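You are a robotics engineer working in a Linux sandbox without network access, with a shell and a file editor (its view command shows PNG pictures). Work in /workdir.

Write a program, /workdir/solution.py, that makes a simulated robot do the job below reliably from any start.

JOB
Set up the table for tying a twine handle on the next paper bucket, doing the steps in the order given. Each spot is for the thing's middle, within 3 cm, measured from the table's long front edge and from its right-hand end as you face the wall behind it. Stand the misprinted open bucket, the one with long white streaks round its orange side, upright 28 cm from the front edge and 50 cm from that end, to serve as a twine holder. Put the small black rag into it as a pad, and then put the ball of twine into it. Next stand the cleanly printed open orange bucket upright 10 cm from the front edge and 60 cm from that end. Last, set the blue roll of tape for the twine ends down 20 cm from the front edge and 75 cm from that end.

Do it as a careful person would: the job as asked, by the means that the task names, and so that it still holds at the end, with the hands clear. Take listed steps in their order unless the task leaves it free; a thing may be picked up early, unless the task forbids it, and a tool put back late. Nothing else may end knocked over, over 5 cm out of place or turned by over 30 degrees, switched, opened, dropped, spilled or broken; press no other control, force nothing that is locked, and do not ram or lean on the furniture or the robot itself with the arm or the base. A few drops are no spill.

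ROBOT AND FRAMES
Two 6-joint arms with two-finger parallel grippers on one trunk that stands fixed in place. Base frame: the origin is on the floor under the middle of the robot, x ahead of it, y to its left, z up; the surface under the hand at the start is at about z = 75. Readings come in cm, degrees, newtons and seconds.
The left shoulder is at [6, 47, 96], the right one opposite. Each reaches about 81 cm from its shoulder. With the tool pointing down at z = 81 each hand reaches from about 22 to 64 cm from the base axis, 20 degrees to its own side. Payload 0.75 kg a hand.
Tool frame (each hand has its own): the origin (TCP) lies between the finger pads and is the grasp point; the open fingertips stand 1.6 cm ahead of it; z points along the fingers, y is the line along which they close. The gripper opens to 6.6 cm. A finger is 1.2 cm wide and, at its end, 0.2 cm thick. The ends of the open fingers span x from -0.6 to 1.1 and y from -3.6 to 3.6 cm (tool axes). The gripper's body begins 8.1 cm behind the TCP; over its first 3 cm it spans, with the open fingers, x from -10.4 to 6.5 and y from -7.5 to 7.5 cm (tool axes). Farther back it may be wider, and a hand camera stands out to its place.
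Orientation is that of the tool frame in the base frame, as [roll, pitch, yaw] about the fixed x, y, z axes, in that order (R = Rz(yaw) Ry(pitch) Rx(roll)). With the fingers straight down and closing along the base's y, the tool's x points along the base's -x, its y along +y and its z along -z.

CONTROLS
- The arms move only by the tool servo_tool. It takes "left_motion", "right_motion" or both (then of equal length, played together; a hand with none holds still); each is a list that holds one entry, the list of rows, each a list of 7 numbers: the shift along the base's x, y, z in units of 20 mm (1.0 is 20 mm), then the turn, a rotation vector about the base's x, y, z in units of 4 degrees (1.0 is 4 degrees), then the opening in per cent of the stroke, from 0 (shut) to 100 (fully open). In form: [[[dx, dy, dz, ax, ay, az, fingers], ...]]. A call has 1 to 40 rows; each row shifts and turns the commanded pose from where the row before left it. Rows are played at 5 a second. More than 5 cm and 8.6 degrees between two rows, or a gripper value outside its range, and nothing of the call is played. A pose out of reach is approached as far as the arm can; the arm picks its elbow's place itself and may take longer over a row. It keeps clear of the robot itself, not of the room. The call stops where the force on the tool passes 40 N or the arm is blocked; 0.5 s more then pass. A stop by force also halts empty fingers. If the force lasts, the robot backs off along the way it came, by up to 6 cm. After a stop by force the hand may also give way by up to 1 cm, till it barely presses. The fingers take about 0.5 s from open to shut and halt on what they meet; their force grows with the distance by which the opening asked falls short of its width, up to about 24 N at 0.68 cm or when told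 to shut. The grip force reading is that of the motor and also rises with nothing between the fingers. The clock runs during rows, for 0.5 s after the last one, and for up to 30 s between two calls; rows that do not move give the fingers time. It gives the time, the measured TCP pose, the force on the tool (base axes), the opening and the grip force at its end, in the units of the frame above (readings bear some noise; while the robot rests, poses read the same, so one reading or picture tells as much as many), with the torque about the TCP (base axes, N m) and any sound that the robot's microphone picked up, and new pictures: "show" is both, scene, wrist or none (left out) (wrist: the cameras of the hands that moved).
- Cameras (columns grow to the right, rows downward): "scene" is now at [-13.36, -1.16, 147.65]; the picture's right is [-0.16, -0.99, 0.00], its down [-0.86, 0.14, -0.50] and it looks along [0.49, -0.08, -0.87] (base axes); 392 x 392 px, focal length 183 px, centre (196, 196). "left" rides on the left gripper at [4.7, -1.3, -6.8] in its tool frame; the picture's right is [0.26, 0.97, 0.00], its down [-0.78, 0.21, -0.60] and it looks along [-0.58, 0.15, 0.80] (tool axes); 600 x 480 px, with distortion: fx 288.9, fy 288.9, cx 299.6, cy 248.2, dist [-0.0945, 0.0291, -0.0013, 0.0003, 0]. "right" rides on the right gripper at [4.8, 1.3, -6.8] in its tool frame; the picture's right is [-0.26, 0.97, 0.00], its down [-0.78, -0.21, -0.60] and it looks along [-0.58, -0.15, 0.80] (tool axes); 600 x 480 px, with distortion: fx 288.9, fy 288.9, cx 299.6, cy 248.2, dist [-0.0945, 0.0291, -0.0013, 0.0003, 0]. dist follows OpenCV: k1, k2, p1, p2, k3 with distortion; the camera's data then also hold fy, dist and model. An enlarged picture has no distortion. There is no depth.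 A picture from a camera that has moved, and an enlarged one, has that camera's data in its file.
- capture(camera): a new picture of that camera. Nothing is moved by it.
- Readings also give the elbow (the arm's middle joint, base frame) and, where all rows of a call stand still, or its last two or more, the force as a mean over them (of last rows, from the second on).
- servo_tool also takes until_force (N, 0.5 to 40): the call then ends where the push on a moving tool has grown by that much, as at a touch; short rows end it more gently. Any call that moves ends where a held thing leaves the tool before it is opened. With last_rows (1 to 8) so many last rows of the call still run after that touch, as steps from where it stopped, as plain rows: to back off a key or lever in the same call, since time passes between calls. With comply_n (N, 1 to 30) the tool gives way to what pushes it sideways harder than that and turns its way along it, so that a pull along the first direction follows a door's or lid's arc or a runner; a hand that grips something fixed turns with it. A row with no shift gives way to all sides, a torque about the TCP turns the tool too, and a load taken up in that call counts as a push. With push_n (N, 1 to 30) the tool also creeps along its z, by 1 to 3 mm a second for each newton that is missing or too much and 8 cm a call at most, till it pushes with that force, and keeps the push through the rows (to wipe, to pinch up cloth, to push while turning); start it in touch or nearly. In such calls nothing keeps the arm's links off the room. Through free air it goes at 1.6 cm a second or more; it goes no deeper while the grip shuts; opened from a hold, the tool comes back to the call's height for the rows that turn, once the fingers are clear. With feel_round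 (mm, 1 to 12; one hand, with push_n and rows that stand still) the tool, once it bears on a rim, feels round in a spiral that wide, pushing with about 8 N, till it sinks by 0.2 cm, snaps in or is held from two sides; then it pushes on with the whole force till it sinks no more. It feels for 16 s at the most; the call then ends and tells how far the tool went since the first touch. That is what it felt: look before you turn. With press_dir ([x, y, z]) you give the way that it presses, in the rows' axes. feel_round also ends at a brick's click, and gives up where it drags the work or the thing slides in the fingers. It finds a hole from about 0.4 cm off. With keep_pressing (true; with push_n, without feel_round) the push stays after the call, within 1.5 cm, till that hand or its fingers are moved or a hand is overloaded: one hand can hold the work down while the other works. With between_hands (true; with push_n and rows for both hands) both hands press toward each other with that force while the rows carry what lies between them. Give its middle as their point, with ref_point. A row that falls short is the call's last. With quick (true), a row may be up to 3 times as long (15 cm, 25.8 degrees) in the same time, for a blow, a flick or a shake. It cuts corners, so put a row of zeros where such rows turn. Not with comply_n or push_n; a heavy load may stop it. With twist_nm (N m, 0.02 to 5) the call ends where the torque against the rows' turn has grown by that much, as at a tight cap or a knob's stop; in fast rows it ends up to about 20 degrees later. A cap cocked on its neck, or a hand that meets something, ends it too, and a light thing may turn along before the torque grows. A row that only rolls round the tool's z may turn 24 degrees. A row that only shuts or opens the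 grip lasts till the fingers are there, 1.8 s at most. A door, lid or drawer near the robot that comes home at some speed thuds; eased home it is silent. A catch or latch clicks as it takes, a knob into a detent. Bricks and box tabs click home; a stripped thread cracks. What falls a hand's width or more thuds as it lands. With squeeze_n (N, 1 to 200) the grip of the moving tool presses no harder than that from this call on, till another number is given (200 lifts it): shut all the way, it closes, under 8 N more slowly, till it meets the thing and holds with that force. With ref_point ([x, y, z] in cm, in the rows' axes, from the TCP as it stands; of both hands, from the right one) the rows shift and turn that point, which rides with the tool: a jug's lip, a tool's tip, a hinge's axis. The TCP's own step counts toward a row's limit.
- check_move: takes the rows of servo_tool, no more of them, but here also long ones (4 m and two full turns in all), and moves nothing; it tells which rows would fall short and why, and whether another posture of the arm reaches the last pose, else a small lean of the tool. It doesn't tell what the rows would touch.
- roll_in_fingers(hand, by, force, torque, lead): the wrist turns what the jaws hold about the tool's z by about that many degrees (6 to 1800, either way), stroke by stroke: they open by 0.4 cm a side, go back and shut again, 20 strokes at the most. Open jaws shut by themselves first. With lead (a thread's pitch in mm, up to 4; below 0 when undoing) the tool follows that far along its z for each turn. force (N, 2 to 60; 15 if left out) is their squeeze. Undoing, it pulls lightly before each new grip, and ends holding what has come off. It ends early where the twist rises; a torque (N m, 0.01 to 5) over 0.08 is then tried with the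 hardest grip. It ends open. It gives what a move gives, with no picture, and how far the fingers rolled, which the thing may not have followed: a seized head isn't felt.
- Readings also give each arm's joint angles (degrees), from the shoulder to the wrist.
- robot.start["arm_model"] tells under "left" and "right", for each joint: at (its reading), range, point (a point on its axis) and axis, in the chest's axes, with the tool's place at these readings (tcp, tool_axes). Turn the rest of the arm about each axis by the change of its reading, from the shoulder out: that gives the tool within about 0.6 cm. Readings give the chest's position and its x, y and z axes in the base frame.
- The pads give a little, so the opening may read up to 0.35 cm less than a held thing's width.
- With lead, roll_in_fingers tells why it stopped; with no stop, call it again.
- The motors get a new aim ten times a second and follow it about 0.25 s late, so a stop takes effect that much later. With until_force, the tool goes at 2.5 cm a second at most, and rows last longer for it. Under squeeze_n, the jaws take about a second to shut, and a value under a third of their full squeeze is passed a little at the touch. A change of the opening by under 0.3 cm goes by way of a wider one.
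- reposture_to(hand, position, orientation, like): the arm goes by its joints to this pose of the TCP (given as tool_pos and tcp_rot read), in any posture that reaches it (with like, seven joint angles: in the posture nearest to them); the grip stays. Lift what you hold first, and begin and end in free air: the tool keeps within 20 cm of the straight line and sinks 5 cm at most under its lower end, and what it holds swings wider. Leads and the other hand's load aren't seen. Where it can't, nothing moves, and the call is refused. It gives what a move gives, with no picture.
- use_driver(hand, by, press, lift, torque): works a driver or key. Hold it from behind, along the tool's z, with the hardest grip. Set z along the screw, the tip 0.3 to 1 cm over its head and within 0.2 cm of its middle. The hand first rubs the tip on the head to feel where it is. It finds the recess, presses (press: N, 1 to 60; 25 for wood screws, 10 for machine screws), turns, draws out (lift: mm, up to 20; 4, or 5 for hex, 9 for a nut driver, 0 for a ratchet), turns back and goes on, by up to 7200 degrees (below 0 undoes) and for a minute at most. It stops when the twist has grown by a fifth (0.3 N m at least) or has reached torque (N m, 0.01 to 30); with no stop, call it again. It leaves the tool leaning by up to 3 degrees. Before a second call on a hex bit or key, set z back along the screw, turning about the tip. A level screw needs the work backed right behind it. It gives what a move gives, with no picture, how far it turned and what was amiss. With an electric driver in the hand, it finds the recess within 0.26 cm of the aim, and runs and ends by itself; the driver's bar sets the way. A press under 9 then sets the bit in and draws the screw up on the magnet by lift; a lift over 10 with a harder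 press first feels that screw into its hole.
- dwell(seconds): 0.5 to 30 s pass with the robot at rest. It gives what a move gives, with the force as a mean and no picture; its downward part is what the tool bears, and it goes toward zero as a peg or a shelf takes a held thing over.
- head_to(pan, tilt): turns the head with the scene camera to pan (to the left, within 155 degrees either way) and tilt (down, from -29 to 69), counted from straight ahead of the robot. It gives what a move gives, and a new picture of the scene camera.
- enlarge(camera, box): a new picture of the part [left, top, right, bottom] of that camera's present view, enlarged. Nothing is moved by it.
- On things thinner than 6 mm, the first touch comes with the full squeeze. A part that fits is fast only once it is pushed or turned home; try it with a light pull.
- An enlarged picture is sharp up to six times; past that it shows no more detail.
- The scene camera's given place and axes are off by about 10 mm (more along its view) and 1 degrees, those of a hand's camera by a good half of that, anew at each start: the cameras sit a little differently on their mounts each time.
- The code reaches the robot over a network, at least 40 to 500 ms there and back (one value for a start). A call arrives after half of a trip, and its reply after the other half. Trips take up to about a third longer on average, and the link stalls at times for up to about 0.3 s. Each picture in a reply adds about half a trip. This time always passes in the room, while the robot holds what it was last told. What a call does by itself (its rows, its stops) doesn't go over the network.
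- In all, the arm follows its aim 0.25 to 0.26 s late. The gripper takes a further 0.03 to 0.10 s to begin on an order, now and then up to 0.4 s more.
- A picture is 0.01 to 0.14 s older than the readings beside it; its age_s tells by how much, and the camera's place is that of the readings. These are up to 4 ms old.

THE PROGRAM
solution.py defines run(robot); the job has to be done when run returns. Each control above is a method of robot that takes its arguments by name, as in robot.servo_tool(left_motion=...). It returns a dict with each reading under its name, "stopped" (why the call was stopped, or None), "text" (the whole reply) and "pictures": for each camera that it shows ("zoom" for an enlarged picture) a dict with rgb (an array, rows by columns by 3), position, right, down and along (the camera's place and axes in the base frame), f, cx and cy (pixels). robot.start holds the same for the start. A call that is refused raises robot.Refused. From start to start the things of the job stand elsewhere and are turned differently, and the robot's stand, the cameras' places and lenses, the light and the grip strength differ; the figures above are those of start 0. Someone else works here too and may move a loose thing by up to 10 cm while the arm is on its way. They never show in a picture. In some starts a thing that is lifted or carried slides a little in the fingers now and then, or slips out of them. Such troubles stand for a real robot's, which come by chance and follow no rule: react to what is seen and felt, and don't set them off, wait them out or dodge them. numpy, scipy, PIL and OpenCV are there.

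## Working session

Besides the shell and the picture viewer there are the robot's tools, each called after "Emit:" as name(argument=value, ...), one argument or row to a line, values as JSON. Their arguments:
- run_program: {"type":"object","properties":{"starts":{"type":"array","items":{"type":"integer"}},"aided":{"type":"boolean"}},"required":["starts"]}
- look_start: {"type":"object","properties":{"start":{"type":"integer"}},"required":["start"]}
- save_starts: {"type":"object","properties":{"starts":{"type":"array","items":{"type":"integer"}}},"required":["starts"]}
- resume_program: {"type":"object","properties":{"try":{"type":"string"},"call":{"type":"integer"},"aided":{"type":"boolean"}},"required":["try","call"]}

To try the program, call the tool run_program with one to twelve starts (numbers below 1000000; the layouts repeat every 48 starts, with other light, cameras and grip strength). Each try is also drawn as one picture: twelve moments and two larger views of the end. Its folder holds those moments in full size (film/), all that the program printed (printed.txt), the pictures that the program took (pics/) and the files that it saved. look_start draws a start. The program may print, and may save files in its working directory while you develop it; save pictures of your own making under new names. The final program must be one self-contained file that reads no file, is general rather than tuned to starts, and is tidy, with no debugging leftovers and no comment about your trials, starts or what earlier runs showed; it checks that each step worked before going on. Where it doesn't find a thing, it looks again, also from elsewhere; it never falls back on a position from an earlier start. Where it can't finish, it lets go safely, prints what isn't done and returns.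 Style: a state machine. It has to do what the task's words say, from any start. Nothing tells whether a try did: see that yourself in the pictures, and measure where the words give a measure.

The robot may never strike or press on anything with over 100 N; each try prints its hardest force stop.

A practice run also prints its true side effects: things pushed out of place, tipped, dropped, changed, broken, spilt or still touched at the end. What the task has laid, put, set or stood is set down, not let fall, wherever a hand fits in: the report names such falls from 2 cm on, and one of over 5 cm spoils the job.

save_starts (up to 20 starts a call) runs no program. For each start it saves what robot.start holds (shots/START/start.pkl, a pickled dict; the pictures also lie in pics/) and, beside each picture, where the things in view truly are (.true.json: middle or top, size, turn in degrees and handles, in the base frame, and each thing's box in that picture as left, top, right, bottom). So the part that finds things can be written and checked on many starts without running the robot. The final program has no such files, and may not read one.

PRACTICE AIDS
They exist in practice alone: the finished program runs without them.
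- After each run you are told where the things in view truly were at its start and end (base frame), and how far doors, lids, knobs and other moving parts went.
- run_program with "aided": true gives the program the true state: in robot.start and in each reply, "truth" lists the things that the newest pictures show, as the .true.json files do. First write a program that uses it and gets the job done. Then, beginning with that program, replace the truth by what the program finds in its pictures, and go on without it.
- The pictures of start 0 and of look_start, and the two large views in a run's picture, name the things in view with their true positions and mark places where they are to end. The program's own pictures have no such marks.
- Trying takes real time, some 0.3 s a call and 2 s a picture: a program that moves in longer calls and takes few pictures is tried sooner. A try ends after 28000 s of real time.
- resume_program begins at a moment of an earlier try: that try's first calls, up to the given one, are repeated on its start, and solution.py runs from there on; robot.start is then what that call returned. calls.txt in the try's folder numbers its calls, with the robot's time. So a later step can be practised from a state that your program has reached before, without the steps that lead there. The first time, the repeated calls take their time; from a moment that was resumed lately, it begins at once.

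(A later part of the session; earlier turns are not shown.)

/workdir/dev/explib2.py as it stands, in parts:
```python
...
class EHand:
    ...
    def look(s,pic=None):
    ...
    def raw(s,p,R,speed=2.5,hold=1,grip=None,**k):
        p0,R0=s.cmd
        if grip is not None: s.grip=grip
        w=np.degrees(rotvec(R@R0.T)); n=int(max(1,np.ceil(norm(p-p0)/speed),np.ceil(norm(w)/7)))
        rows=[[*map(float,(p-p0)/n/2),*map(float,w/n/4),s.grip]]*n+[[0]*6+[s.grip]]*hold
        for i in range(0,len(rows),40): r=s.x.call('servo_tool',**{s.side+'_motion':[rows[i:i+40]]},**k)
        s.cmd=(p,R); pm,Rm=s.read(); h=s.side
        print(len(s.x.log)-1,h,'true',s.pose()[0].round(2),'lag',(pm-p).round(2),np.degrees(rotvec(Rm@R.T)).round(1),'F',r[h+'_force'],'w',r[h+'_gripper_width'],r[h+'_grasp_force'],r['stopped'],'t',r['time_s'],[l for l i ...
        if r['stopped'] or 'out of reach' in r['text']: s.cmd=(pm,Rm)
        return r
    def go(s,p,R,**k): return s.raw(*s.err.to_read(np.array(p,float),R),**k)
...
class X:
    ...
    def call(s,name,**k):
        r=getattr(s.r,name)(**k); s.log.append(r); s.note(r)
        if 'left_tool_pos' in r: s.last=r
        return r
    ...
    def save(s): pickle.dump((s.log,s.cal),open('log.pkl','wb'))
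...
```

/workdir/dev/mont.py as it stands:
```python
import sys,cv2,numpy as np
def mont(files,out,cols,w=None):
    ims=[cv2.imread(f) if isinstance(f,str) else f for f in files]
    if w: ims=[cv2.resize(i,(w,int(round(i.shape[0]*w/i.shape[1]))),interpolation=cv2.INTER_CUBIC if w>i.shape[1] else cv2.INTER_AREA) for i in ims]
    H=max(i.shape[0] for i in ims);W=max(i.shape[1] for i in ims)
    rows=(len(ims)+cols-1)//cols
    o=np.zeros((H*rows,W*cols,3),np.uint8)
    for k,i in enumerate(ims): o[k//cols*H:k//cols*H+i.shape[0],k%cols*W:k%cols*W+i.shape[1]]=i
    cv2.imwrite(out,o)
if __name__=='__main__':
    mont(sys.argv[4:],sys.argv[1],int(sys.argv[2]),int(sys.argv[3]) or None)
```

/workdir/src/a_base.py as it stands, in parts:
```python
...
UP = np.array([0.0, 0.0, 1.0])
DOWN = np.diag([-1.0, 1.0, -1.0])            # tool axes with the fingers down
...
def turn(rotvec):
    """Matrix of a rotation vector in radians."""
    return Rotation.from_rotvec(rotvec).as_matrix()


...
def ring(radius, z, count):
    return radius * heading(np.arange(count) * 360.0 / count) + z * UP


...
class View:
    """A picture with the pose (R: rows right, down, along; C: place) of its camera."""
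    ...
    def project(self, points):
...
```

```bash
cd /workdir; cat runs/009_start0/printed.txt | cut -c1-230 | sed -n '12,95p'; ls runs/009_start0/pics/*.png | xargs -n1 basename | tr '\n' ' '
```

```text
8 right true [25.18 -9.38 87.21] lag [-0.17 -0.09  0.7 ] [ 0.7 -0.7  0.1] F [-2.4, -6.0, 3.0] w 0.0 17.1 None t 12.7 []
    misprinted bucket {'centre': [28.7, -2.1, 82.3], 'yaw': -88.0, 'tilt': 1, 'foot_top_z': [74.9, 89.6]}
9 right true [24.86 -9.93 88.93] lag [-0.39 -0.68 -1.07] [-1.5  0.3  0.1] F [-0.4, 0.8, -9.3] w 0.0 17.3 None t 14.6 []
10 right true [41.95 -9.46 89.69] lag [-0.62 -0.29  0.3 ] [-0.3 -0.4  0.4] F [-15.4, -16.6, -3.6] w 0.0 17.2 None t 17.9 []
    misprinted bucket {'centre': [47.4, -3.6, 84.5], 'yaw': -105.0, 'tilt': 1, 'foot_top_z': [77.2, 91.8]}
11 right true [42.28 -9.27 87.66] lag [-0.28 -0.1   0.77] [ 0.1 -0.9  0.1] F [2.6, 4.8, 6.5] w 0.0 17.3 None t 20.2 []
    misprinted bucket {'centre': [47.8, -3.3, 82.6], 'yaw': -105.0, 'tilt': 0, 'foot_top_z': [75.4, 89.8]}
12 right true [42.31 -9.27 87.58] lag [-0.26 -0.1   0.69] [ 0.1 -0.9  0.1] F [0.9, 1.2, 6.0] w 4.02 0.1 None t 22.0 []
13 right true [42.2  -9.46 93.88] lag [-0.28 -0.38 -2.01] [-1.9  1.   0.2] F [-1.9, -2.1, -9.4] w 4.02 0.2 None t 23.8 []
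    misprinted bucket {'centre': [47.8, -3.4, 82.2], 'yaw': -105.0, 'tilt': 0, 'foot_top_z': [75.0, 89.4]}
[-0.25181885  0.96777439  0.        ]
14 right true [ 57.78 -31.4   95.2 ] lag [-0.38 -0.04  0.  ] [-0.3  2.3  0.4] F [-24.8, -1.3, -4.4] w 6.59 0.1 None t 29.0 []
  look right innov [ 0.13 -0.16 -0.09] [ 0.2 -0.1 -0. ] err [ 0.46 -0.29  0.84] [ 4.6  2.1 -5. ] area 1301
16 right true [ 60.32 -31.48  84.28] lag [-0.84 -0.15  0.08] [-0.6  2.6  0.7] F [-24.3, -2.7, 2.4] w 6.59 0.1 None t 31.4 []
  look right innov [0.07 0.01 0.02] [ 0.1  0.1 -0.1] err [ 0.66 -0.36  0.84] [ 4.4  2.2 -5.9] area 590
18 right true [ 60.85 -31.59  77.77] lag [-0.31 -0.25  0.56] [-0.4  1.7  0.7] F [5.5, 0.1, 4.6] w 6.59 0.0 None t 34.2 []
  no cloth
20 right true [ 60.79 -31.51  77.07] lag [-0.7  -0.38  0.43] [-0.4  2.3  0.4] F [-29.5, -5.9, 11.4] w 6.59 0.0 None t 35.8 []
21 right true [ 61.27 -31.43  77.11] lag [-0.6  -0.42  0.33] [-0.3  2.2  0.4] F [-29.5, -4.3, 7.6] w 6.59 0.1 None t 37.0 []
    rag {'centre': [60.3, -28.0, 76.3], 'corners': [[63.8, -32.5, 76.5], [61.4, -22.7, 76.4], [56.2, -23.6, 76.0], [58.9, -33.7, 75.9]], 'top_z': 77.7}
22 right true [ 61.3  -31.26  76.95] lag [-0.57 -0.25  0.17] [-0.   2.2  0.5] F [-9.3, -1.7, 6.0] w 1.08 21.7 None t 39.5 []
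    rag {'centre': [60.6, -28.1, 76.6], 'corners': [[62.1, -33.1, 78.1], [61.8, -22.9, 76.3], [56.3, -24.4, 76.0], [60.9, -33.4, 78.1]], 'top_z': 78.9}
23 right true [ 58.34 -31.11  96.67] lag [-0.17 -0.22 -2.16] [-0.2  4.5  0.3] F [-4.1, -0.9, -9.4] w 1.08 20.7 None t 43.6 []
    rag {'centre': [57.8, -28.1, 95.8], 'corners': [[59.2, -32.9, 97.8], [59.2, -23.0, 95.2], [54.4, -24.3, 95.0], [58.1, -33.3, 97.8]], 'top_z': 98.7}
25 right true [48.67 -6.08 96.92] lag [-0.22 -0.26 -0.09] [-1.4  2.3 -0.3] F [-13.2, -14.0, -3.4] w 0.97 19.2 None t 47.3 []
    rag {'centre': [47.3, -4.4, 94.6], 'corners': [[50.4, -6.9, 96.4], [46.0, 0.1, 91.9], [43.2, -4.1, 91.4], [49.5, -7.9, 97.1]], 'top_z': 99.6}
27 right true [48.75 -6.01 90.33] lag [-0.13 -0.19  0.32] [-1.1  1.7 -0.5] F [4.1, 3.1, 4.9] w 0.97 19.3 None t 50.5 []
    rag {'centre': [47.4, -4.3, 88.0], 'corners': [[50.5, -6.8, 89.8], [46.1, 0.2, 85.3], [43.3, -4.0, 84.7], [50.2, -7.9, 89.7]], 'top_z': 93.0}
28 right true [48.69 -5.93 85.54] lag [-0.18 -0.13  0.52] [-1.   1.7 -0.3] F [5.4, 4.9, 6.6] w 0.97 19.4 None t 52.9 []
    rag {'centre': [47.3, -4.2, 83.2], 'corners': [[50.4, -6.7, 85.1], [46.0, 0.3, 80.6], [43.3, -3.9, 80.0], [50.1, -7.8, 85.0]], 'top_z': 88.2}
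    misprinted bucket {'centre': [47.8, -3.4, 82.2], 'yaw': -105.0, 'tilt': 0, 'foot_top_z': [75.0, 89.4]}
29 right true [48.68 -5.95 85.45] lag [-0.19 -0.15  0.44] [-1.1  1.7  0. ] F [0.8, 0.4, 4.8] w 3.97 0.0 None t 54.8 []
    rag {'centre': [49.3, -4.9, 77.3], 'corners': [[54.8, -4.5, 79.3], [46.2, -0.1, 76.5], [43.1, -5.7, 76.7], [51.3, -9.7, 79.1]], 'top_z': 79.7}
30 right true [48.55 -5.87 96.44] lag [-0.19 -0.19 -1.57] [-2.6  2.9  0. ] F [-11.6, -11.0, -9.5] w 3.97 0.1 None t 57.2 []
    misprinted bucket {'centre': [47.8, -3.8, 82.2], 'yaw': -108.0, 'tilt': 0, 'foot_top_z': [75.0, 89.4]}
    rag {'centre': [49.3, -5.1, 77.3], 'corners': [[54.8, -4.8, 79.3], [46.3, -0.2, 76.6], [43.1, -5.8, 76.7], [51.2, -9.9, 79.1]], 'top_z': 79.7}
32 right true [ 35.12 -34.74 105.12] lag [0.11 0.26 0.09] [0.9 0.7 0.5] F [14.2, 6.9, 4.2] w 3.97 0.0 None t 62.8 []
33 left true [ 50.22  14.93 100.21] lag [-0.26  0.1  -0.04] [-0.4  0.8  0. ] F [-21.0, 14.0, -8.2] w 6.59 0.0 None t 65.9 []
  look left innov [ 0.09  0.46 -0.03] [ 0.1 -0.9 -0.2] err [-0.09 -0.6   0.03] [ 0.8 -4.4 -6.1] area 2448
35 left true [53.17 13.18 88.28] lag [-0.31  0.35  0.04] [-0.2  1.2 -0.1] F [-17.1, 12.1, 0.8] w 6.59 0.0 None t 68.6 []
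  look left innov [ 0.01  0.15 -0.12] [-0.1 -0.3 -0.1] err [-0.1  -0.6  -0.09] [ 0.7 -4.4 -6.6] area 1559
37 left true [53.26 13.16 82.59] lag [-0.22  0.33  0.34] [-0.6  0.6 -0.2] F [-0.9, -0.3, 3.9] w 6.59 0.1 None t 71.3 []
38 left true [53.45 13.02 81.96] lag [-0.24  0.54  0.03] [-0.6  0.8  0.2] F [-20.1, 14.4, 2.2] w 6.59 0.1 None t 72.4 []
39 left true [53.47 12.87 82.12] lag [-0.24  0.6  -0.11] [-0.5  0.9  0.2] F [-20.6, 15.0, 1.0] w 6.59 0.1 None t 73.5 []
40 left true [53.43 12.81 82.11] lag [-0.28  0.54 -0.12] [-0.4  1.2  0.2] F [-6.7, 5.3, 2.6] w 5.18 19.9 None t 75.3 []
    ball of twine {'centre': [53.7, 12.6, 78.7], 'yaw': 126.0, 'tilt': 1, 'foot_top_z': [75.0, 82.3]}
41 left true [51.69 14.32 97.32] lag [-0.06  0.02 -2.92] [ 1.   3.5 -0.1] F [0.9, -1.5, -8.8] w 5.18 19.6 None t 79.0 []
    ball of twine {'centre': [51.8, 14.2, 93.8], 'yaw': 126.0, 'tilt': 3, 'foot_top_z': [89.9, 97.7]}
42 left true [46.84 -1.96 97.85] lag [-0.14  0.42 -0.6 ] [ 0.2  1.  -0. ] F [-18.1, 20.3, -6.3] w 5.18 20.0 None t 81.6 []
    ball of twine {'centre': [47.7, -3.0, 94.6], 'yaw': 145.0, 'tilt': 17, 'foot_top_z': [89.6, 99.5]}
43 left true [46.96 -2.1  89.38] lag [-0.01  0.28 -0.08] [-0.3  0.5 -0.1] F [2.5, -3.9, 4.9] w 5.18 19.8 None t 84.6 []
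    ball of twine {'centre': [47.8, -3.2, 86.1], 'yaw': 146.0, 'tilt': 18, 'foot_top_z': [81.1, 91.1]}
    rag {'centre': [49.3, -5.1, 77.3], 'corners': [[54.8, -4.8, 79.3], [46.3, -0.2, 76.6], [43.1, -5.8, 76.7], [51.2, -9.9, 79.1]], 'top_z': 79.7}
44 left true [46.98 -2.08 89.22] lag [ 0.01  0.3  -0.24] [-0.1  0.4 -0.2] F [4.4, -4.5, 4.9] w 6.59 0.1 None t 86.6 []
    ball of twine {'centre': [50.2, -1.1, 80.4], 'yaw': 145.0, 'tilt': 53, 'foot_top_z': [75.1, 85.7]}
    rag {'centre': [49.3, -4.8, 77.0], 'corners': [[54.8, -3.7, 78.1], [46.5, 0.1, 76.1], [43.0, -5.5, 76.8], [51.9, -9.5, 78.4]], 'top_z': 79.2}
45 left true [45.32 -0.24 98.42] lag [ 0.26  0.11 -3.02] [ 1.7  2.1 -0.1] F [8.9, -8.5, -4.2] w 6.59 0.1 None t 89.5 []
    ball of twine {'centre': [50.2, -1.1, 80.4], 'yaw': 145.0, 'tilt': 53, 'foot_top_z': [75.1, 85.7]}
46 left true [ 32.22  21.87 101.43] lag [ 0.22 -0.13 -0.56] [ 0.9  0.5 -0.5] F [10.1, -10.0, 0.7] w 6.59 0.1 None t 93.0 []
47 left true [23.7  24.69 97.38] lag [ 0.3   0.05 -0.02] [1.5 0.1 0.1] F [10.1, -9.9, 2.1] w 4.59 0.1 None t 95.1 []
  no cloth
49 left true [23.46 24.88 93.31] lag [0.05 0.24 0.9 ] [ 0.2 -0.8  0.2] F [-0.4, -0.2, 7.1] w 4.59 0.1 None t 97.1 []
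  look left innov [-0.24 -0.19  0.08] [-0.7 -0.   0. ] err [-0.21 -0.78  0.06] [-1.2 -3.5 -7.2] area 296
51 left true [23.4  24.71 88.14] lag [0.   0.08 0.72] [ 0.  -0.7  0. ] F [0.6, -0.6, 6.7] w 4.59 0.0 None t 99.8 []
52 left true [23.37 24.72 87.36] lag [-0.02  0.16  0.69] [ 0.  -0.7  0. ] F [1.0, -1.3, 8.0] w 4.59 0.0 None t 100.9 []
53 left true [23.41 24.73 87.2 ] lag [0.02 0.17 0.52] [ 0.2 -0.9  0. ] F [-1.1, 3.4, 4.2] w 0.0 18.9 None t 102.7 []
    blank bucket {'centre': [35.9, 14.9, 82.2], 'yaw': -1.0, 'tilt': 0, 'foot_top_z': [75.0, 89.4]}
54 left true [23.2  25.09 89.74] lag [-0.23  0.51 -0.41] [ 1.7  0.4 -0. ] F [0.1, -0.7, -9.9] w 0.0 18.4 None t 104.5 []
55 left true [26.05 14.4  89.71] lag [-0.    0.51  0.3 ] [ 0.4 -0.7  0.7] F [-6.6, 12.3, -2.2] w 0.0 18.7 None t 107.1 []
    blank bucket {'centre': [35.9, 14.9, 82.2], 'yaw': -1.0, 'tilt': 0, 'foot_top_z': [75.0, 89.4]}
56 left true [26.13 14.06 87.66] lag [0.08 0.18 0.75] [ 0.  -0.7  0.5] F [0.5, -1.7, 5.4] w 0.0 18.9 None t 109.1 []
    blank bucket {'centre': [36.6, 15.0, 82.2], 'yaw': -1.0, 'tilt': 0, 'foot_top_z': [75.0, 89.4]}
57 left true [26.11 14.09 87.47] lag [0.06 0.21 0.56] [ 0.2 -0.7  0.1] F [-1.8, 3.8, 2.8] w 4.0 0.1 None t 111.0 []
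58 left true [26.02 14.29 94.87] lag [-0.1   0.38 -1.01] [2.1 0.7 0.1] F [1.7, -1.5, -8.4] w 4.0 0.2 None t 112.8 []
    blank bucket {'centre': [37.2, 14.7, 82.2], 'yaw': 2.0, 'tilt': 0, 'foot_top_z': [75.0, 89.4]}
59 left true [50.   33.1  95.22] lag [-0.23  0.08  0.22] [ 0.6  0.  -0.1] F [-18.1, 4.5, -4.3] w 4.59 0.0 None t 116.4 []
  look left innov [-0.11  0.14  0.06] [-0.3  0.1 -0.2] err [ 0.   -0.23 -0.01] [ 0.7 -3.3 -6.9] area 481
61 left true [50.18 33.19 83.58] lag [-0.05  0.18  0.57] [ 0.5 -0.5 -0.1] F [2.9, -1.8, 5.5] w 4.59 0.1 None t 118.9 []
  no cloth
63 left true [50.26 33.14 77.65] lag [0.04 0.14 0.64] [ 0.5 -0.5 -0.2] F [2.3, -1.6, 5.9] w 4.59 0.0 None t 121.5 []
64 left true [50.22 33.16 76.99] lag [0.04 0.29 0.63] [ 0.5 -0.5 -0.2] F [2.7, -2.0, 5.8] w 4.59 0.1 None t 122.7 []
65 left true [50.19 33.18 76.91] lag [0.01 0.31 0.55] [ 0.5 -0.4  0.2] F [5.4, -1.5, 7.6] w 1.78 23.9 None t 124.4 []
    masking tape {'centre': [54.6, 31.6, 76.3], 'yaw': 104.0, 'tilt': 1, 'foot_top_z': [75.0, 77.6]}
66 left true [49.2  33.5  78.56] lag [-0.99  0.59 -1.76] [1.5 2.3 0.2] F [3.1, 0.1, -10.2] w 1.78 24.0 None t 126.3 []
000_left.png 000_right.png 000_scene.png 004_right.png 006_right.png 010_right.png 012_right.png 014_right.png 016_right.png 020_right.png 022_right.png 025_right.png 028_right.png 030_right.png 030_scene.png 031_zoom.png 032_right.png 032_scene.png 033_zoom.png 034_right.png 034_scene.png 035_right.png 035_scene.png 036_right.png 036_scene.png 037_right.png 037_scene.png 038_zoom.png 042_left.png 045_left.png 049_left.png 051_left.png 051_scene.png 052_left.png 052_scene.png 053_left.png 053_scene.png 054_left.png 054_scene.png 055_left.png 055_scene.png 059_left.png 061_left.png 065_left.png 067_left.png 069_left.png 071_left.png 074_left.png 077_left.png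 080_left.png 081_left.png 083_left.png 084_left.png 087_left.png 087_scene.png 
```

```bash
cd /workdir/runs/009_start0/pics; python3 ../../../dev/mont.py ../../../dev/m1.png 4 450 033_zoom.png 035_right.png 037_right.png 038_zoom.png 042_left.png 045_left.png 049_left.png 052_left.png 053_left.png 054_left.png 055_left.png 055_scene.png 059_left.png 061_left.png 065_left.png 071_left.png 074_left.png 077_left.png 080_left.png 087_left.png
```

```text
(no output)
```

View /workdir/dev/m1.png

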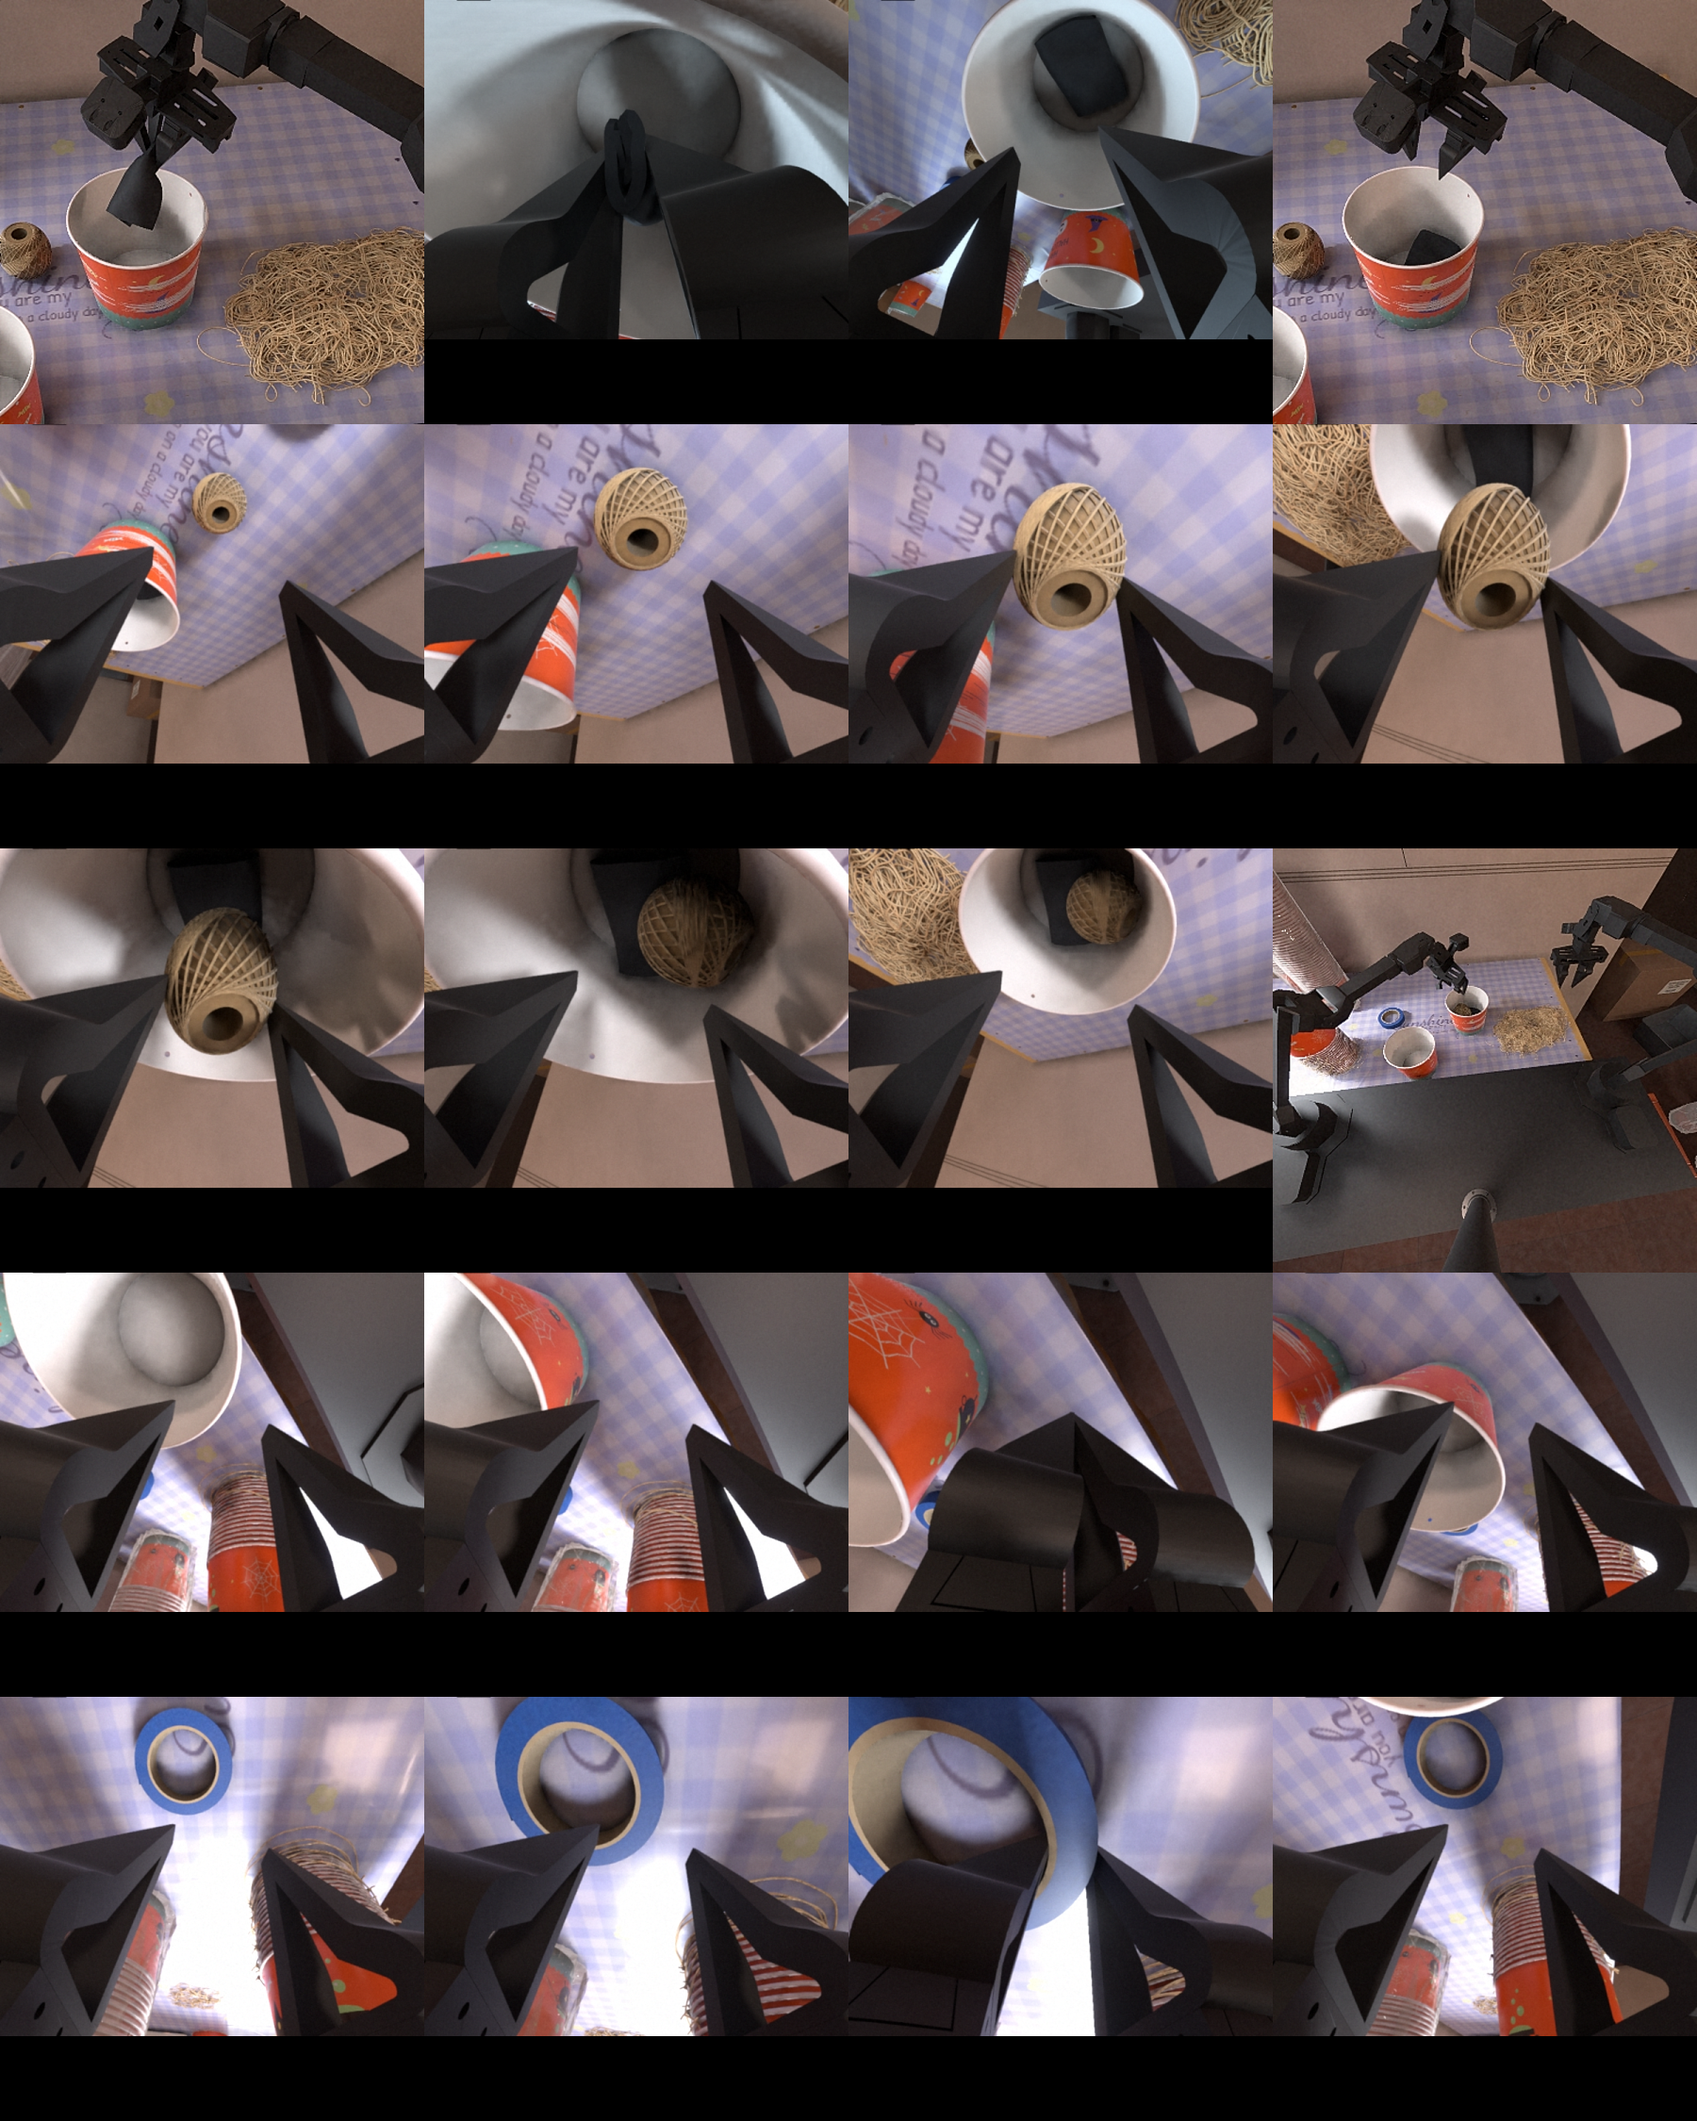

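```bash
cd /workdir; cat > dev/e8.py <<'EOF'
def run(robot):
    x=X(robot); L=x.L; Rh=x.R
    def Y(a): return turn(np.radians(a)*UP)@DOWN
    L.go([26,36,112],Y(0),speed=4); L.look()
    Rh.go([30,-40,108],Y(-90),speed=4); Rh.look()
    x.call('head_to',pan=5,tilt=50)
    v=View(x.log[-1]['pictures']['scene'])
    def zoom(P):
        u=v.project(P); lo=u.min(0); hi=u.max(0); c=(lo+hi)/2; h=(hi-lo).max()/2
        b=np.clip(np.r_[c-h,c+h],0,392).round().astype(int).tolist(); print(b)
        x.call('enlarge',camera='scene',box=b)
    zoom(np.array([[22,-40,75],[22,40,75],[75,-45,75],[75,45,75.]]))
    zoom(np.array([[25,35,75],[25,65,75],[50,35,105],[30,60,105.]]))
    for n in('misprinted bucket','blank bucket'):
        c=np.array(x.truth[n]['centre']); zoom(np.r_[ring(10,7,12),ring(10,-7,12)]+c)
    x.save()
EOF
cat src/a_base.py src/b_arm.py dev/explib2.py dev/e8.py | sed "s/^        print(len(s.x.log)-1,h/        0 and print(len(s.x.log)-1,h/" > solution.py
```

```text
(no output)
```

Emit:
run_program(
  starts=[2,3,4,12,16,23],
  aided=true,
)

```text
start 2: the program ran to its end; ended at 11 s after 9 calls; force stops 0; side effects: none; picture: runs/010_start2/film.png
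truly, at the start (base frame, cm): misprinted bucket middle [30.7, 1.2, 82.2], turned 1.0 degrees; work table middle [56.4, 71.4, 37.5], turned -90.0 degrees; rag middle [60.3, -23.0, 76.3], its own corners [[58.6, -18.7, 76.4], [61.0, -28.3, 76.4], [60.5, -27.7, 75.3], [58.1, -18.0, 75.3]], 33% lying open; ball of twine middle [51.1, 17.9, 78.6], turned 2.0 degrees; blank bucket middle [32.6, 23.8, 82.2], turned -5.0 degrees; masking tape middle [53.0, 35.3, 76.2], turned 68.0 degrees; finished bucket middle [37.0, 57.9, 96.1], turned 60.0 degrees; finished bucket middle [37.0, 57.9, 95.2], turned 50.0 degrees; finished bucket middle [37.0, 57.9, 94.3], turned 70.0 degrees; finished bucket middle [37.0, 57.9, 93.5], turned 40.0 degrees; finished bucket middle [37.0, 57.9, 92.6], turned 80.0 degrees; finished bucket middle [37.0, 57.9, 91.7], turned 60.0 degrees; finished bucket middle [37.0, 57.9, 90.8], turned 30.0 degrees; finished bucket middle [37.0, 57.9, 90.0], turned 70.0 degrees; finished bucket middle [37.0, 57.9, 89.1], turned 50.0 degrees; finished bucket middle [37.0, 57.9, 88.2], turned 90.0 degrees
truly, at the end (base frame, cm): misprinted bucket middle [30.7, 1.2, 82.2], turned 1.0 degrees; work table middle [56.4, 71.4, 37.5], turned -90.0 degrees; rag middle [60.3, -23.0, 76.3], its own corners [[58.6, -18.7, 76.4], [61.0, -28.3, 76.4], [60.5, -27.7, 75.3], [58.1, -18.0, 75.3]], 33% lying open; ball of twine middle [51.1, 17.9, 78.6], turned 2.0 degrees; blank bucket middle [32.6, 23.8, 82.2], turned -5.0 degrees; masking tape middle [53.0, 35.3, 76.2], turned 68.0 degrees; finished bucket middle [37.0, 57.9, 96.1], turned 60.0 degrees; finished bucket middle [37.0, 57.9, 95.2], turned 50.0 degrees; finished bucket middle [37.0, 57.9, 94.3], turned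 70.0 degrees; finished bucket middle [37.0, 57.9, 93.5], turned 40.0 degrees; finished bucket middle [37.0, 57.9, 92.6], turned 80.0 degrees; finished bucket middle [37.0, 57.9, 91.7], turned 60.0 degrees; finished bucket middle [37.0, 57.9, 90.8], turned 30.0 degrees; finished bucket middle [37.0, 57.9, 90.0], turned 70.0 degrees; twine length middle [37.6, -35.1, 77.1]; finished bucket middle [37.0, 57.9, 89.1], turned 50.0 degrees
[ 5.34818051 -1.68388534 -7.21040595]
  look left innov [0.22 0.01 0.03] [ 3.8 -1.8  0.9] err [0.22 0.01 0.03] [ 3.8 -1.8  0.9] area 1267
[ 4.45431042  0.64714365 -6.26813935]
  look right innov [-0.2   0.07 -0.03] [ 1.   1.6 -2.3] err [-0.2   0.07 -0.03] [ 1.   1.6 -2.3] area 2163
  look left innov [ 0.05 -0.02 -0.  ] [ 0.1 -0.1  0. ] err [ 0.39  0.26 -0.05] [ 3.6 -1.8  1.4] area 1646
  no cloth
[114, 114, 300, 300]
[37, 144, 127, 233]
[175, 191, 232, 248]
[123, 185, 178, 240]

start 3: the program ran to its end; ended at 10 s after 9 calls; force stops 0; side effects: none; picture: runs/010_start3/film.png
truly, at the start (base frame, cm): misprinted bucket middle [34.0, -7.0, 82.2], turned -90.0 degrees; work table middle [61.4, 61.4, 37.5], turned -90.0 degrees; rag middle [65.3, -33.0, 76.3], its own corners [[63.6, -28.7, 76.4], [66.0, -38.3, 76.4], [65.5, -37.7, 75.3], [63.1, -28.0, 75.3]], 33% lying open; ball of twine middle [58.2, 8.9, 78.6], turned -147.0 degrees; blank bucket middle [33.3, 13.3, 82.2], turned 176.0 degrees; masking tape middle [54.5, 23.8, 76.2], turned -98.0 degrees; finished bucket middle [42.0, 47.9, 96.1], turned 60.0 degrees; finished bucket middle [42.0, 47.9, 95.2], turned 50.0 degrees; finished bucket middle [42.0, 47.9, 94.3], turned 70.0 degrees; finished bucket middle [42.0, 47.9, 93.5], turned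 40.0 degrees; finished bucket middle [42.0, 47.9, 92.6], turned 80.0 degrees; finished bucket middle [42.0, 47.9, 91.7], turned 60.0 degrees; finished bucket middle [42.0, 47.9, 90.8], turned 30.0 degrees; finished bucket middle [42.0, 47.9, 90.0], turned 70.0 degrees; twine length middle [40.1, -21.6, 75.1]; finished bucket middle [42.0, 47.9, 89.1], turned 50.0 degrees
truly, at the end (base frame, cm): misprinted bucket middle [34.0, -7.0, 82.2], turned -90.0 degrees; work table middle [61.4, 61.4, 37.5], turned -90.0 degrees; rag middle [65.3, -33.0, 76.3], its own corners [[63.6, -28.7, 76.4], [66.0, -38.3, 76.4], [65.5, -37.7, 75.3], [63.1, -28.0, 75.3]], 33% lying open; ball of twine middle [58.2, 8.9, 78.6], turned -147.0 degrees; blank bucket middle [33.3, 13.3, 82.2], turned 176.0 degrees; masking tape middle [54.5, 23.8, 76.2], turned -98.0 degrees; finished bucket middle [42.0, 47.9, 96.1], turned 60.0 degrees; finished bucket middle [42.0, 47.9, 95.2], turned 50.0 degrees; finished bucket middle [42.0, 47.9, 94.3], turned 70.0 degrees; finished bucket middle [42.0, 47.9, 93.5], turned 40.0 degrees; finished bucket middle [42.0, 47.9, 92.6], turned 80.0 degrees; finished bucket middle [42.0, 47.9, 91.7], turned 60.0 degrees; finished bucket middle [42.0, 47.9, 90.8], turned 30.0 degrees; finished bucket middle [42.0, 47.9, 90.0], turned 70.0 degrees; finished bucket middle [42.0, 47.9, 89.1], turned 50.0 degrees; finished bucket middle [42.0, 47.9, 88.2], turned 90.0 degrees
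[ 4.74057798 -0.83915424 -6.57997128]
  look left innov [0.3  0.96 0.06] [2.  2.9 1. ] err [0.3  0.96 0.06] [2.  2.9 1. ] area 1868
[ 4.3198573   1.30374953 -6.20042403]
  look right innov [ 0.3  -0.14 -0.01] [-1.  -0.1 -1.4] err [ 0.3  -0.14 -0.01] [-1.  -0.1 -1.4] area 2118
  look left innov [ 0.28 -0.08 -0.07] [-0.3  0.4 -0.1] err [-0.01  0.5  -0.05] [0.6 3.5 0.9] area 1550
  no cloth
[124, 125, 286, 287]
[58, 150, 136, 229]
[196, 188, 244, 237]
[153, 187, 202, 235]

start 4: the program ran to its end; ended at 10 s after 9 calls; force stops 0; side effects: none; picture: runs/010_start4/film.png
truly, at the start (base frame, cm): misprinted bucket middle [29.0, -7.0, 82.2], turned -90.0 degrees; work table middle [56.4, 61.4, 37.5], turned -90.0 degrees; rag middle [60.3, -33.0, 76.3], its own corners [[58.6, -28.7, 76.4], [61.0, -38.3, 76.4], [60.5, -37.7, 75.3], [58.1, -28.0, 75.3]], 33% lying open; ball of twine middle [51.3, 8.1, 78.6], turned 75.0 degrees; blank bucket middle [34.4, 13.3, 82.2], turned 13.0 degrees; masking tape middle [55.4, 24.9, 76.2], turned -164.0 degrees; finished bucket middle [37.0, 47.9, 96.1], turned 60.0 degrees; twine length middle [35.1, -21.6, 75.1]; finished bucket middle [37.0, 47.9, 95.2], turned 50.0 degrees; finished bucket middle [37.0, 47.9, 94.3], turned 70.0 degrees; finished bucket middle [37.0, 47.9, 93.5], turned 40.0 degrees; twine length middle [33.2, -29.3, 76.7]; twine length middle [34.3, -30.1, 77.3]; twine length middle [38.3, -26.6, 76.8]; twine length middle [33.3, -29.5, 76.6]; twine length middle [38.3, -24.2, 75.8]
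truly, at the end (base frame, cm): misprinted bucket middle [29.0, -7.0, 82.2], turned -90.0 degrees; work table middle [56.4, 61.4, 37.5], turned -90.0 degrees; rag middle [60.3, -33.0, 76.3], its own corners [[58.6, -28.7, 76.4], [61.0, -38.3, 76.4], [60.5, -37.7, 75.3], [58.1, -28.0, 75.3]], 33% lying open; ball of twine middle [51.3, 8.1, 78.6], turned 75.0 degrees; blank bucket middle [34.4, 13.3, 82.2], turned 13.0 degrees; masking tape middle [55.4, 24.9, 76.2], turned -164.0 degrees; finished bucket middle [37.0, 47.9, 96.1], turned 60.0 degrees; finished bucket middle [37.0, 47.9, 95.2], turned 50.0 degrees; finished bucket middle [37.0, 47.9, 94.3], turned 70.0 degrees; finished bucket middle [37.0, 47.9, 93.5], turned 40.0 degrees; finished bucket middle [37.0, 47.9, 92.6], turned 80.0 degrees; finished bucket middle [37.0, 47.9, 91.7], turned 60.0 degrees; finished bucket middle [37.0, 47.9, 90.8], turned 30.0 degrees; finished bucket middle [37.0, 47.9, 90.0], turned 70.0 degrees; finished bucket middle [37.0, 47.9, 89.1], turned 50.0 degrees; finished bucket middle [37.0, 47.9, 88.2], turned 90.0 degrees
[ 5.3308554  -1.37734011 -7.97563033]
  look left innov [-0.03 -0.06  0.07] [ 0.   0.  -0.2] err [-0.03 -0.06  0.07] [ 0.   0.  -0.2] area 1565
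[ 4.24157779  1.41083537 -5.8868197 ]
  look right innov [ 1.   -1.02 -0.23] [-5.5 -0.8 -0.4] err [ 1.   -1.02 -0.23] [-5.5 -0.8 -0.4] area 1950
  look left innov [ 0.02  0.01 -0.06] [ 0. -0.  0.] err [-0.   -0.04 -0.  ] [ 0.  -0.  -0.2] area 1204
  look right innov [ 0.38  0.5  -0.07] [-0.4 -0.3  0.2] err [ 0.12 -0.59 -0.33] [-4.7  2.3 -0. ] area 214
[111, 111, 304, 304]
[32, 142, 125, 234]
[195, 195, 256, 256]
[147, 183, 203, 239]

start 12: the program ran to its end; ended at 13 s after 9 calls; force stops 0; side effects: none; picture: runs/010_start12/film.png
truly, at the start (base frame, cm): misprinted bucket middle [34.9, 3.4, 82.2], turned -179.0 degrees; work table middle [61.4, 71.4, 37.5], turned -90.0 degrees; rag middle [65.3, -23.0, 76.3], its own corners [[63.6, -18.7, 76.4], [66.0, -28.3, 76.4], [65.5, -27.7, 75.3], [63.1, -18.0, 75.3]], 33% lying open; ball of twine middle [57.0, 20.4, 78.6], turned 91.0 degrees; blank bucket middle [35.3, 25.2, 82.2], turned 109.0 degrees; masking tape middle [58.3, 34.2, 76.2], turned 125.0 degrees; finished bucket middle [42.0, 57.9, 96.1], turned 60.0 degrees; finished bucket middle [42.0, 57.9, 95.2], turned 50.0 degrees; finished bucket middle [42.0, 57.9, 94.3], turned 70.0 degrees; finished bucket middle [42.0, 57.9, 93.5], turned 40.0 degrees; finished bucket middle [42.0, 57.9, 92.6], turned 80.0 degrees; twine length middle [38.2, -19.3, 76.7]; twine length middle [39.3, -20.1, 77.3]; twine length middle [33.7, -18.0, 75.1]; twine length middle [38.3, -19.5, 76.6]; twine length middle [40.1, -11.6, 75.1]
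truly, at the end (base frame, cm): misprinted bucket middle [34.9, 3.4, 82.2], turned -179.0 degrees; work table middle [61.4, 71.4, 37.5], turned -90.0 degrees; rag middle [65.3, -23.0, 76.3], its own corners [[63.6, -18.7, 76.4], [66.0, -28.3, 76.4], [65.5, -27.7, 75.3], [63.1, -18.0, 75.3]], 33% lying open; ball of twine middle [57.0, 20.4, 78.6], turned 91.0 degrees; blank bucket middle [35.3, 25.2, 82.2], turned 109.0 degrees; masking tape middle [58.3, 34.2, 76.2], turned 125.0 degrees; finished bucket middle [42.0, 57.9, 96.1], turned 60.0 degrees; finished bucket middle [42.0, 57.9, 95.2], turned 50.0 degrees; finished bucket middle [42.0, 57.9, 94.3], turned 70.0 degrees; finished bucket middle [42.0, 57.9, 93.5], turned 40.0 degrees; finished bucket middle [42.0, 57.9, 92.6], turned 80.0 degrees; finished bucket middle [42.0, 57.9, 91.7], turned 60.0 degrees; finished bucket middle [42.0, 57.9, 90.8], turned 30.0 degrees; twine length middle [42.6, -35.1, 77.1]; finished bucket middle [42.0, 57.9, 90.0], turned 70.0 degrees; twine length middle [44.7, -37.0, 77.1]
[ 4.84428824 -1.4389476  -6.05469806]
  look left innov [ 0.1  -0.04 -0.11] [0.5 0.5 0.5] err [ 0.1  -0.04 -0.11] [0.5 0.5 0.5] area 1675
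[ 3.691239    1.06675067 -5.7727569 ]
  look right innov [-0.2   0.85  0.1 ] [ 0.7 -3.4  1.8] err [-0.2   0.85  0.1 ] [ 0.7 -3.4  1.8] area 2419
  look left innov [-0.02  0.02 -0.06] [ 0. -0. -0.] err [ 0.06 -0.02 -0.13] [0.4 0.5 0.5] area 1438
  no cloth
[120, 121, 292, 293]
[50, 148, 132, 231]
[174, 185, 224, 236]
[128, 182, 177, 231]

start 16: the program ran to its end; ended at 10 s after 9 calls; force stops 0; side effects: none; picture: runs/010_start16/film.png
truly, at the start (base frame, cm): misprinted bucket middle [38.3, -6.5, 82.2], turned -96.0 degrees; work table middle [61.4, 61.4, 37.5], turned -90.0 degrees; rag middle [65.3, -33.0, 76.3], its own corners [[63.6, -28.6, 76.4], [66.0, -38.3, 76.4], [65.5, -37.6, 75.3], [63.1, -28.0, 75.3]], 33% lying open; ball of twine middle [58.5, 9.4, 78.6], turned 115.0 degrees; blank bucket middle [40.0, 14.0, 82.2], turned -83.0 degrees; masking tape middle [63.0, 26.2, 76.2], turned 88.0 degrees; twine length middle [40.1, -21.6, 75.1]; finished bucket middle [42.0, 47.9, 96.1], turned 60.0 degrees; twine length middle [33.7, -28.0, 75.1]; finished bucket middle [42.0, 47.9, 95.2], turned 50.0 degrees; twine length middle [38.2, -29.3, 76.7]; twine length middle [39.3, -30.1, 77.3]; twine length middle [38.4, -29.5, 76.6]; finished bucket middle [42.0, 47.9, 94.3], turned 70.0 degrees; twine length middle [38.4, -29.6, 76.5]; twine length middle [38.3, -29.6, 76.4]
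truly, at the end (base frame, cm): misprinted bucket middle [38.3, -6.5, 82.2], turned -96.0 degrees; work table middle [61.4, 61.4, 37.5], turned -90.0 degrees; rag middle [65.3, -33.0, 76.3], its own corners [[63.6, -28.6, 76.4], [66.0, -38.3, 76.4], [65.5, -37.6, 75.3], [63.1, -28.0, 75.3]], 33% lying open; ball of twine middle [58.5, 9.4, 78.6], turned 115.0 degrees; blank bucket middle [40.0, 14.0, 82.2], turned -83.0 degrees; masking tape middle [63.0, 26.2, 76.2], turned 88.0 degrees; finished bucket middle [42.0, 47.9, 96.1], turned 60.0 degrees; finished bucket middle [42.0, 47.9, 95.2], turned 50.0 degrees; finished bucket middle [42.0, 47.9, 94.3], turned 70.0 degrees; finished bucket middle [42.0, 47.9, 93.5], turned 40.0 degrees; finished bucket middle [42.0, 47.9, 92.6], turned 80.0 degrees; finished bucket middle [42.0, 47.9, 91.7], turned 60.0 degrees; finished bucket middle [42.0, 47.9, 90.8], turned 30.0 degrees; finished bucket middle [42.0, 47.9, 90.0], turned 70.0 degrees; finished bucket middle [42.0, 47.9, 89.1], turned 50.0 degrees; finished bucket middle [42.0, 47.9, 88.2], turned 90.0 degrees
[ 5.34938129 -1.61947387 -7.60240299]
  look left innov [ 0.28  0.3  -0.12] [ 1.9 -0.3 -1.3] err [ 0.28  0.3  -0.12] [ 1.9 -0.3 -1.3] area 1869
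[ 4.44062727  0.49334601 -5.22548232]
  look right innov [ 0.2  -0.55  0.15] [-0.   2.5 -3.7] err [ 0.2  -0.55  0.15] [-0.   2.5 -3.7] area 2473
  look left innov [ 0.1  -0.19 -0.07] [ 0.  -0.  -0.1] err [ 0.13  0.14 -0.15] [ 1.7  0.6 -1.2] area 1291
  no cloth
[120, 121, 292, 292]
[50, 148, 132, 230]
[196, 181, 245, 230]
[153, 176, 201, 224]

start 23: the program ran to its end; ended at 10 s after 9 calls; force stops 0; side effects: none; picture: runs/010_start23/film.png
truly, at the start (base frame, cm): misprinted bucket middle [33.6, 3.0, 82.2], turned 7.0 degrees; work table middle [56.4, 71.4, 37.5], turned -90.0 degrees; rag middle [60.3, -23.0, 76.3], its own corners [[58.6, -18.6, 76.4], [61.0, -28.3, 76.4], [60.5, -27.6, 75.3], [58.1, -18.0, 75.3]], 33% lying open; ball of twine middle [49.8, 18.3, 78.6], turned -157.0 degrees; blank bucket middle [29.1, 23.4, 82.2], turned 89.0 degrees; masking tape middle [45.9, 31.1, 76.2], turned 103.0 degrees; finished bucket middle [37.0, 57.9, 96.1], turned 60.0 degrees; finished bucket middle [37.0, 57.9, 95.2], turned 50.0 degrees; finished bucket middle [37.0, 57.9, 94.3], turned 70.0 degrees; finished bucket middle [37.0, 57.9, 93.5], turned 40.0 degrees; twine length middle [35.1, -11.6, 75.1]; finished bucket middle [37.0, 57.9, 92.6], turned 80.0 degrees; twine length middle [34.3, -20.1, 77.3]; twine length middle [38.3, -16.6, 76.8]; twine length middle [33.2, -19.3, 76.7]; finished bucket middle [37.0, 57.9, 91.7], turned 60.0 degrees
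truly, at the end (base frame, cm): misprinted bucket middle [33.6, 3.0, 82.2], turned 7.0 degrees; work table middle [56.4, 71.4, 37.5], turned -90.0 degrees; rag middle [60.3, -23.0, 76.3], its own corners [[58.6, -18.6, 76.4], [61.0, -28.3, 76.4], [60.5, -27.6, 75.3], [58.1, -18.0, 75.3]], 33% lying open; ball of twine middle [49.8, 18.3, 78.6], turned -157.0 degrees; blank bucket middle [29.1, 23.4, 82.2], turned 89.0 degrees; masking tape middle [45.9, 31.1, 76.2], turned 103.0 degrees; finished bucket middle [37.0, 57.9, 96.1], turned 60.0 degrees; finished bucket middle [37.0, 57.9, 95.2], turned 50.0 degrees; finished bucket middle [37.0, 57.9, 94.3], turned 70.0 degrees; finished bucket middle [37.0, 57.9, 93.5], turned 40.0 degrees; finished bucket middle [37.0, 57.9, 92.6], turned 80.0 degrees; finished bucket middle [37.0, 57.9, 91.7], turned 60.0 degrees; finished bucket middle [37.0, 57.9, 90.8], turned 30.0 degrees; finished bucket middle [37.0, 57.9, 90.0], turned 70.0 degrees; twine length middle [37.6, -35.1, 77.1]; twine length middle [39.7, -37.0, 77.1]
[ 4.8814265  -1.38527977 -6.62323379]
  look left innov [-0.05 -0.03  0.  ] [-0.6  0.6 -6. ] err [-0.05 -0.03  0.  ] [-0.6  0.6 -6. ] area 1808
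[ 4.70732645  1.52841156 -6.41979132]
  look right innov [ 0.34 -0.63 -0.01] [-2.5  0.7  1.3] err [ 0.34 -0.63 -0.01] [-2.5  0.7  1.3] area 1931
  look left innov [-0.02 -0.05  0.05] [-0.1  0.  -0.1] err [-0.02 -0.1   0.05] [-0.6  0.5 -6.1] area 1504
  no cloth
[121, 121, 290, 290]
[52, 148, 133, 229]
[174, 187, 225, 237]
[128, 191, 180, 242]
```

```bash
cd /workdir/runs; ls 010_start2/pics/*.png; F=""; for s in 2 3 4 12; do d=010_start$s/pics; F="$F $(ls $d/*.png | grep -v 000_ | grep -v scene | tr '\n' ' ')"; done; python3 ../dev/mont.py ../dev/m1.png 6 330 $F
```

```text
010_start2/pics/000_left.png
010_start2/pics/000_right.png
010_start2/pics/000_scene.png
010_start2/pics/002_left.png
010_start2/pics/005_right.png
010_start2/pics/006_scene.png
010_start2/pics/007_zoom.png
010_start2/pics/008_zoom.png
010_start2/pics/009_zoom.png
010_start2/pics/010_zoom.png
```

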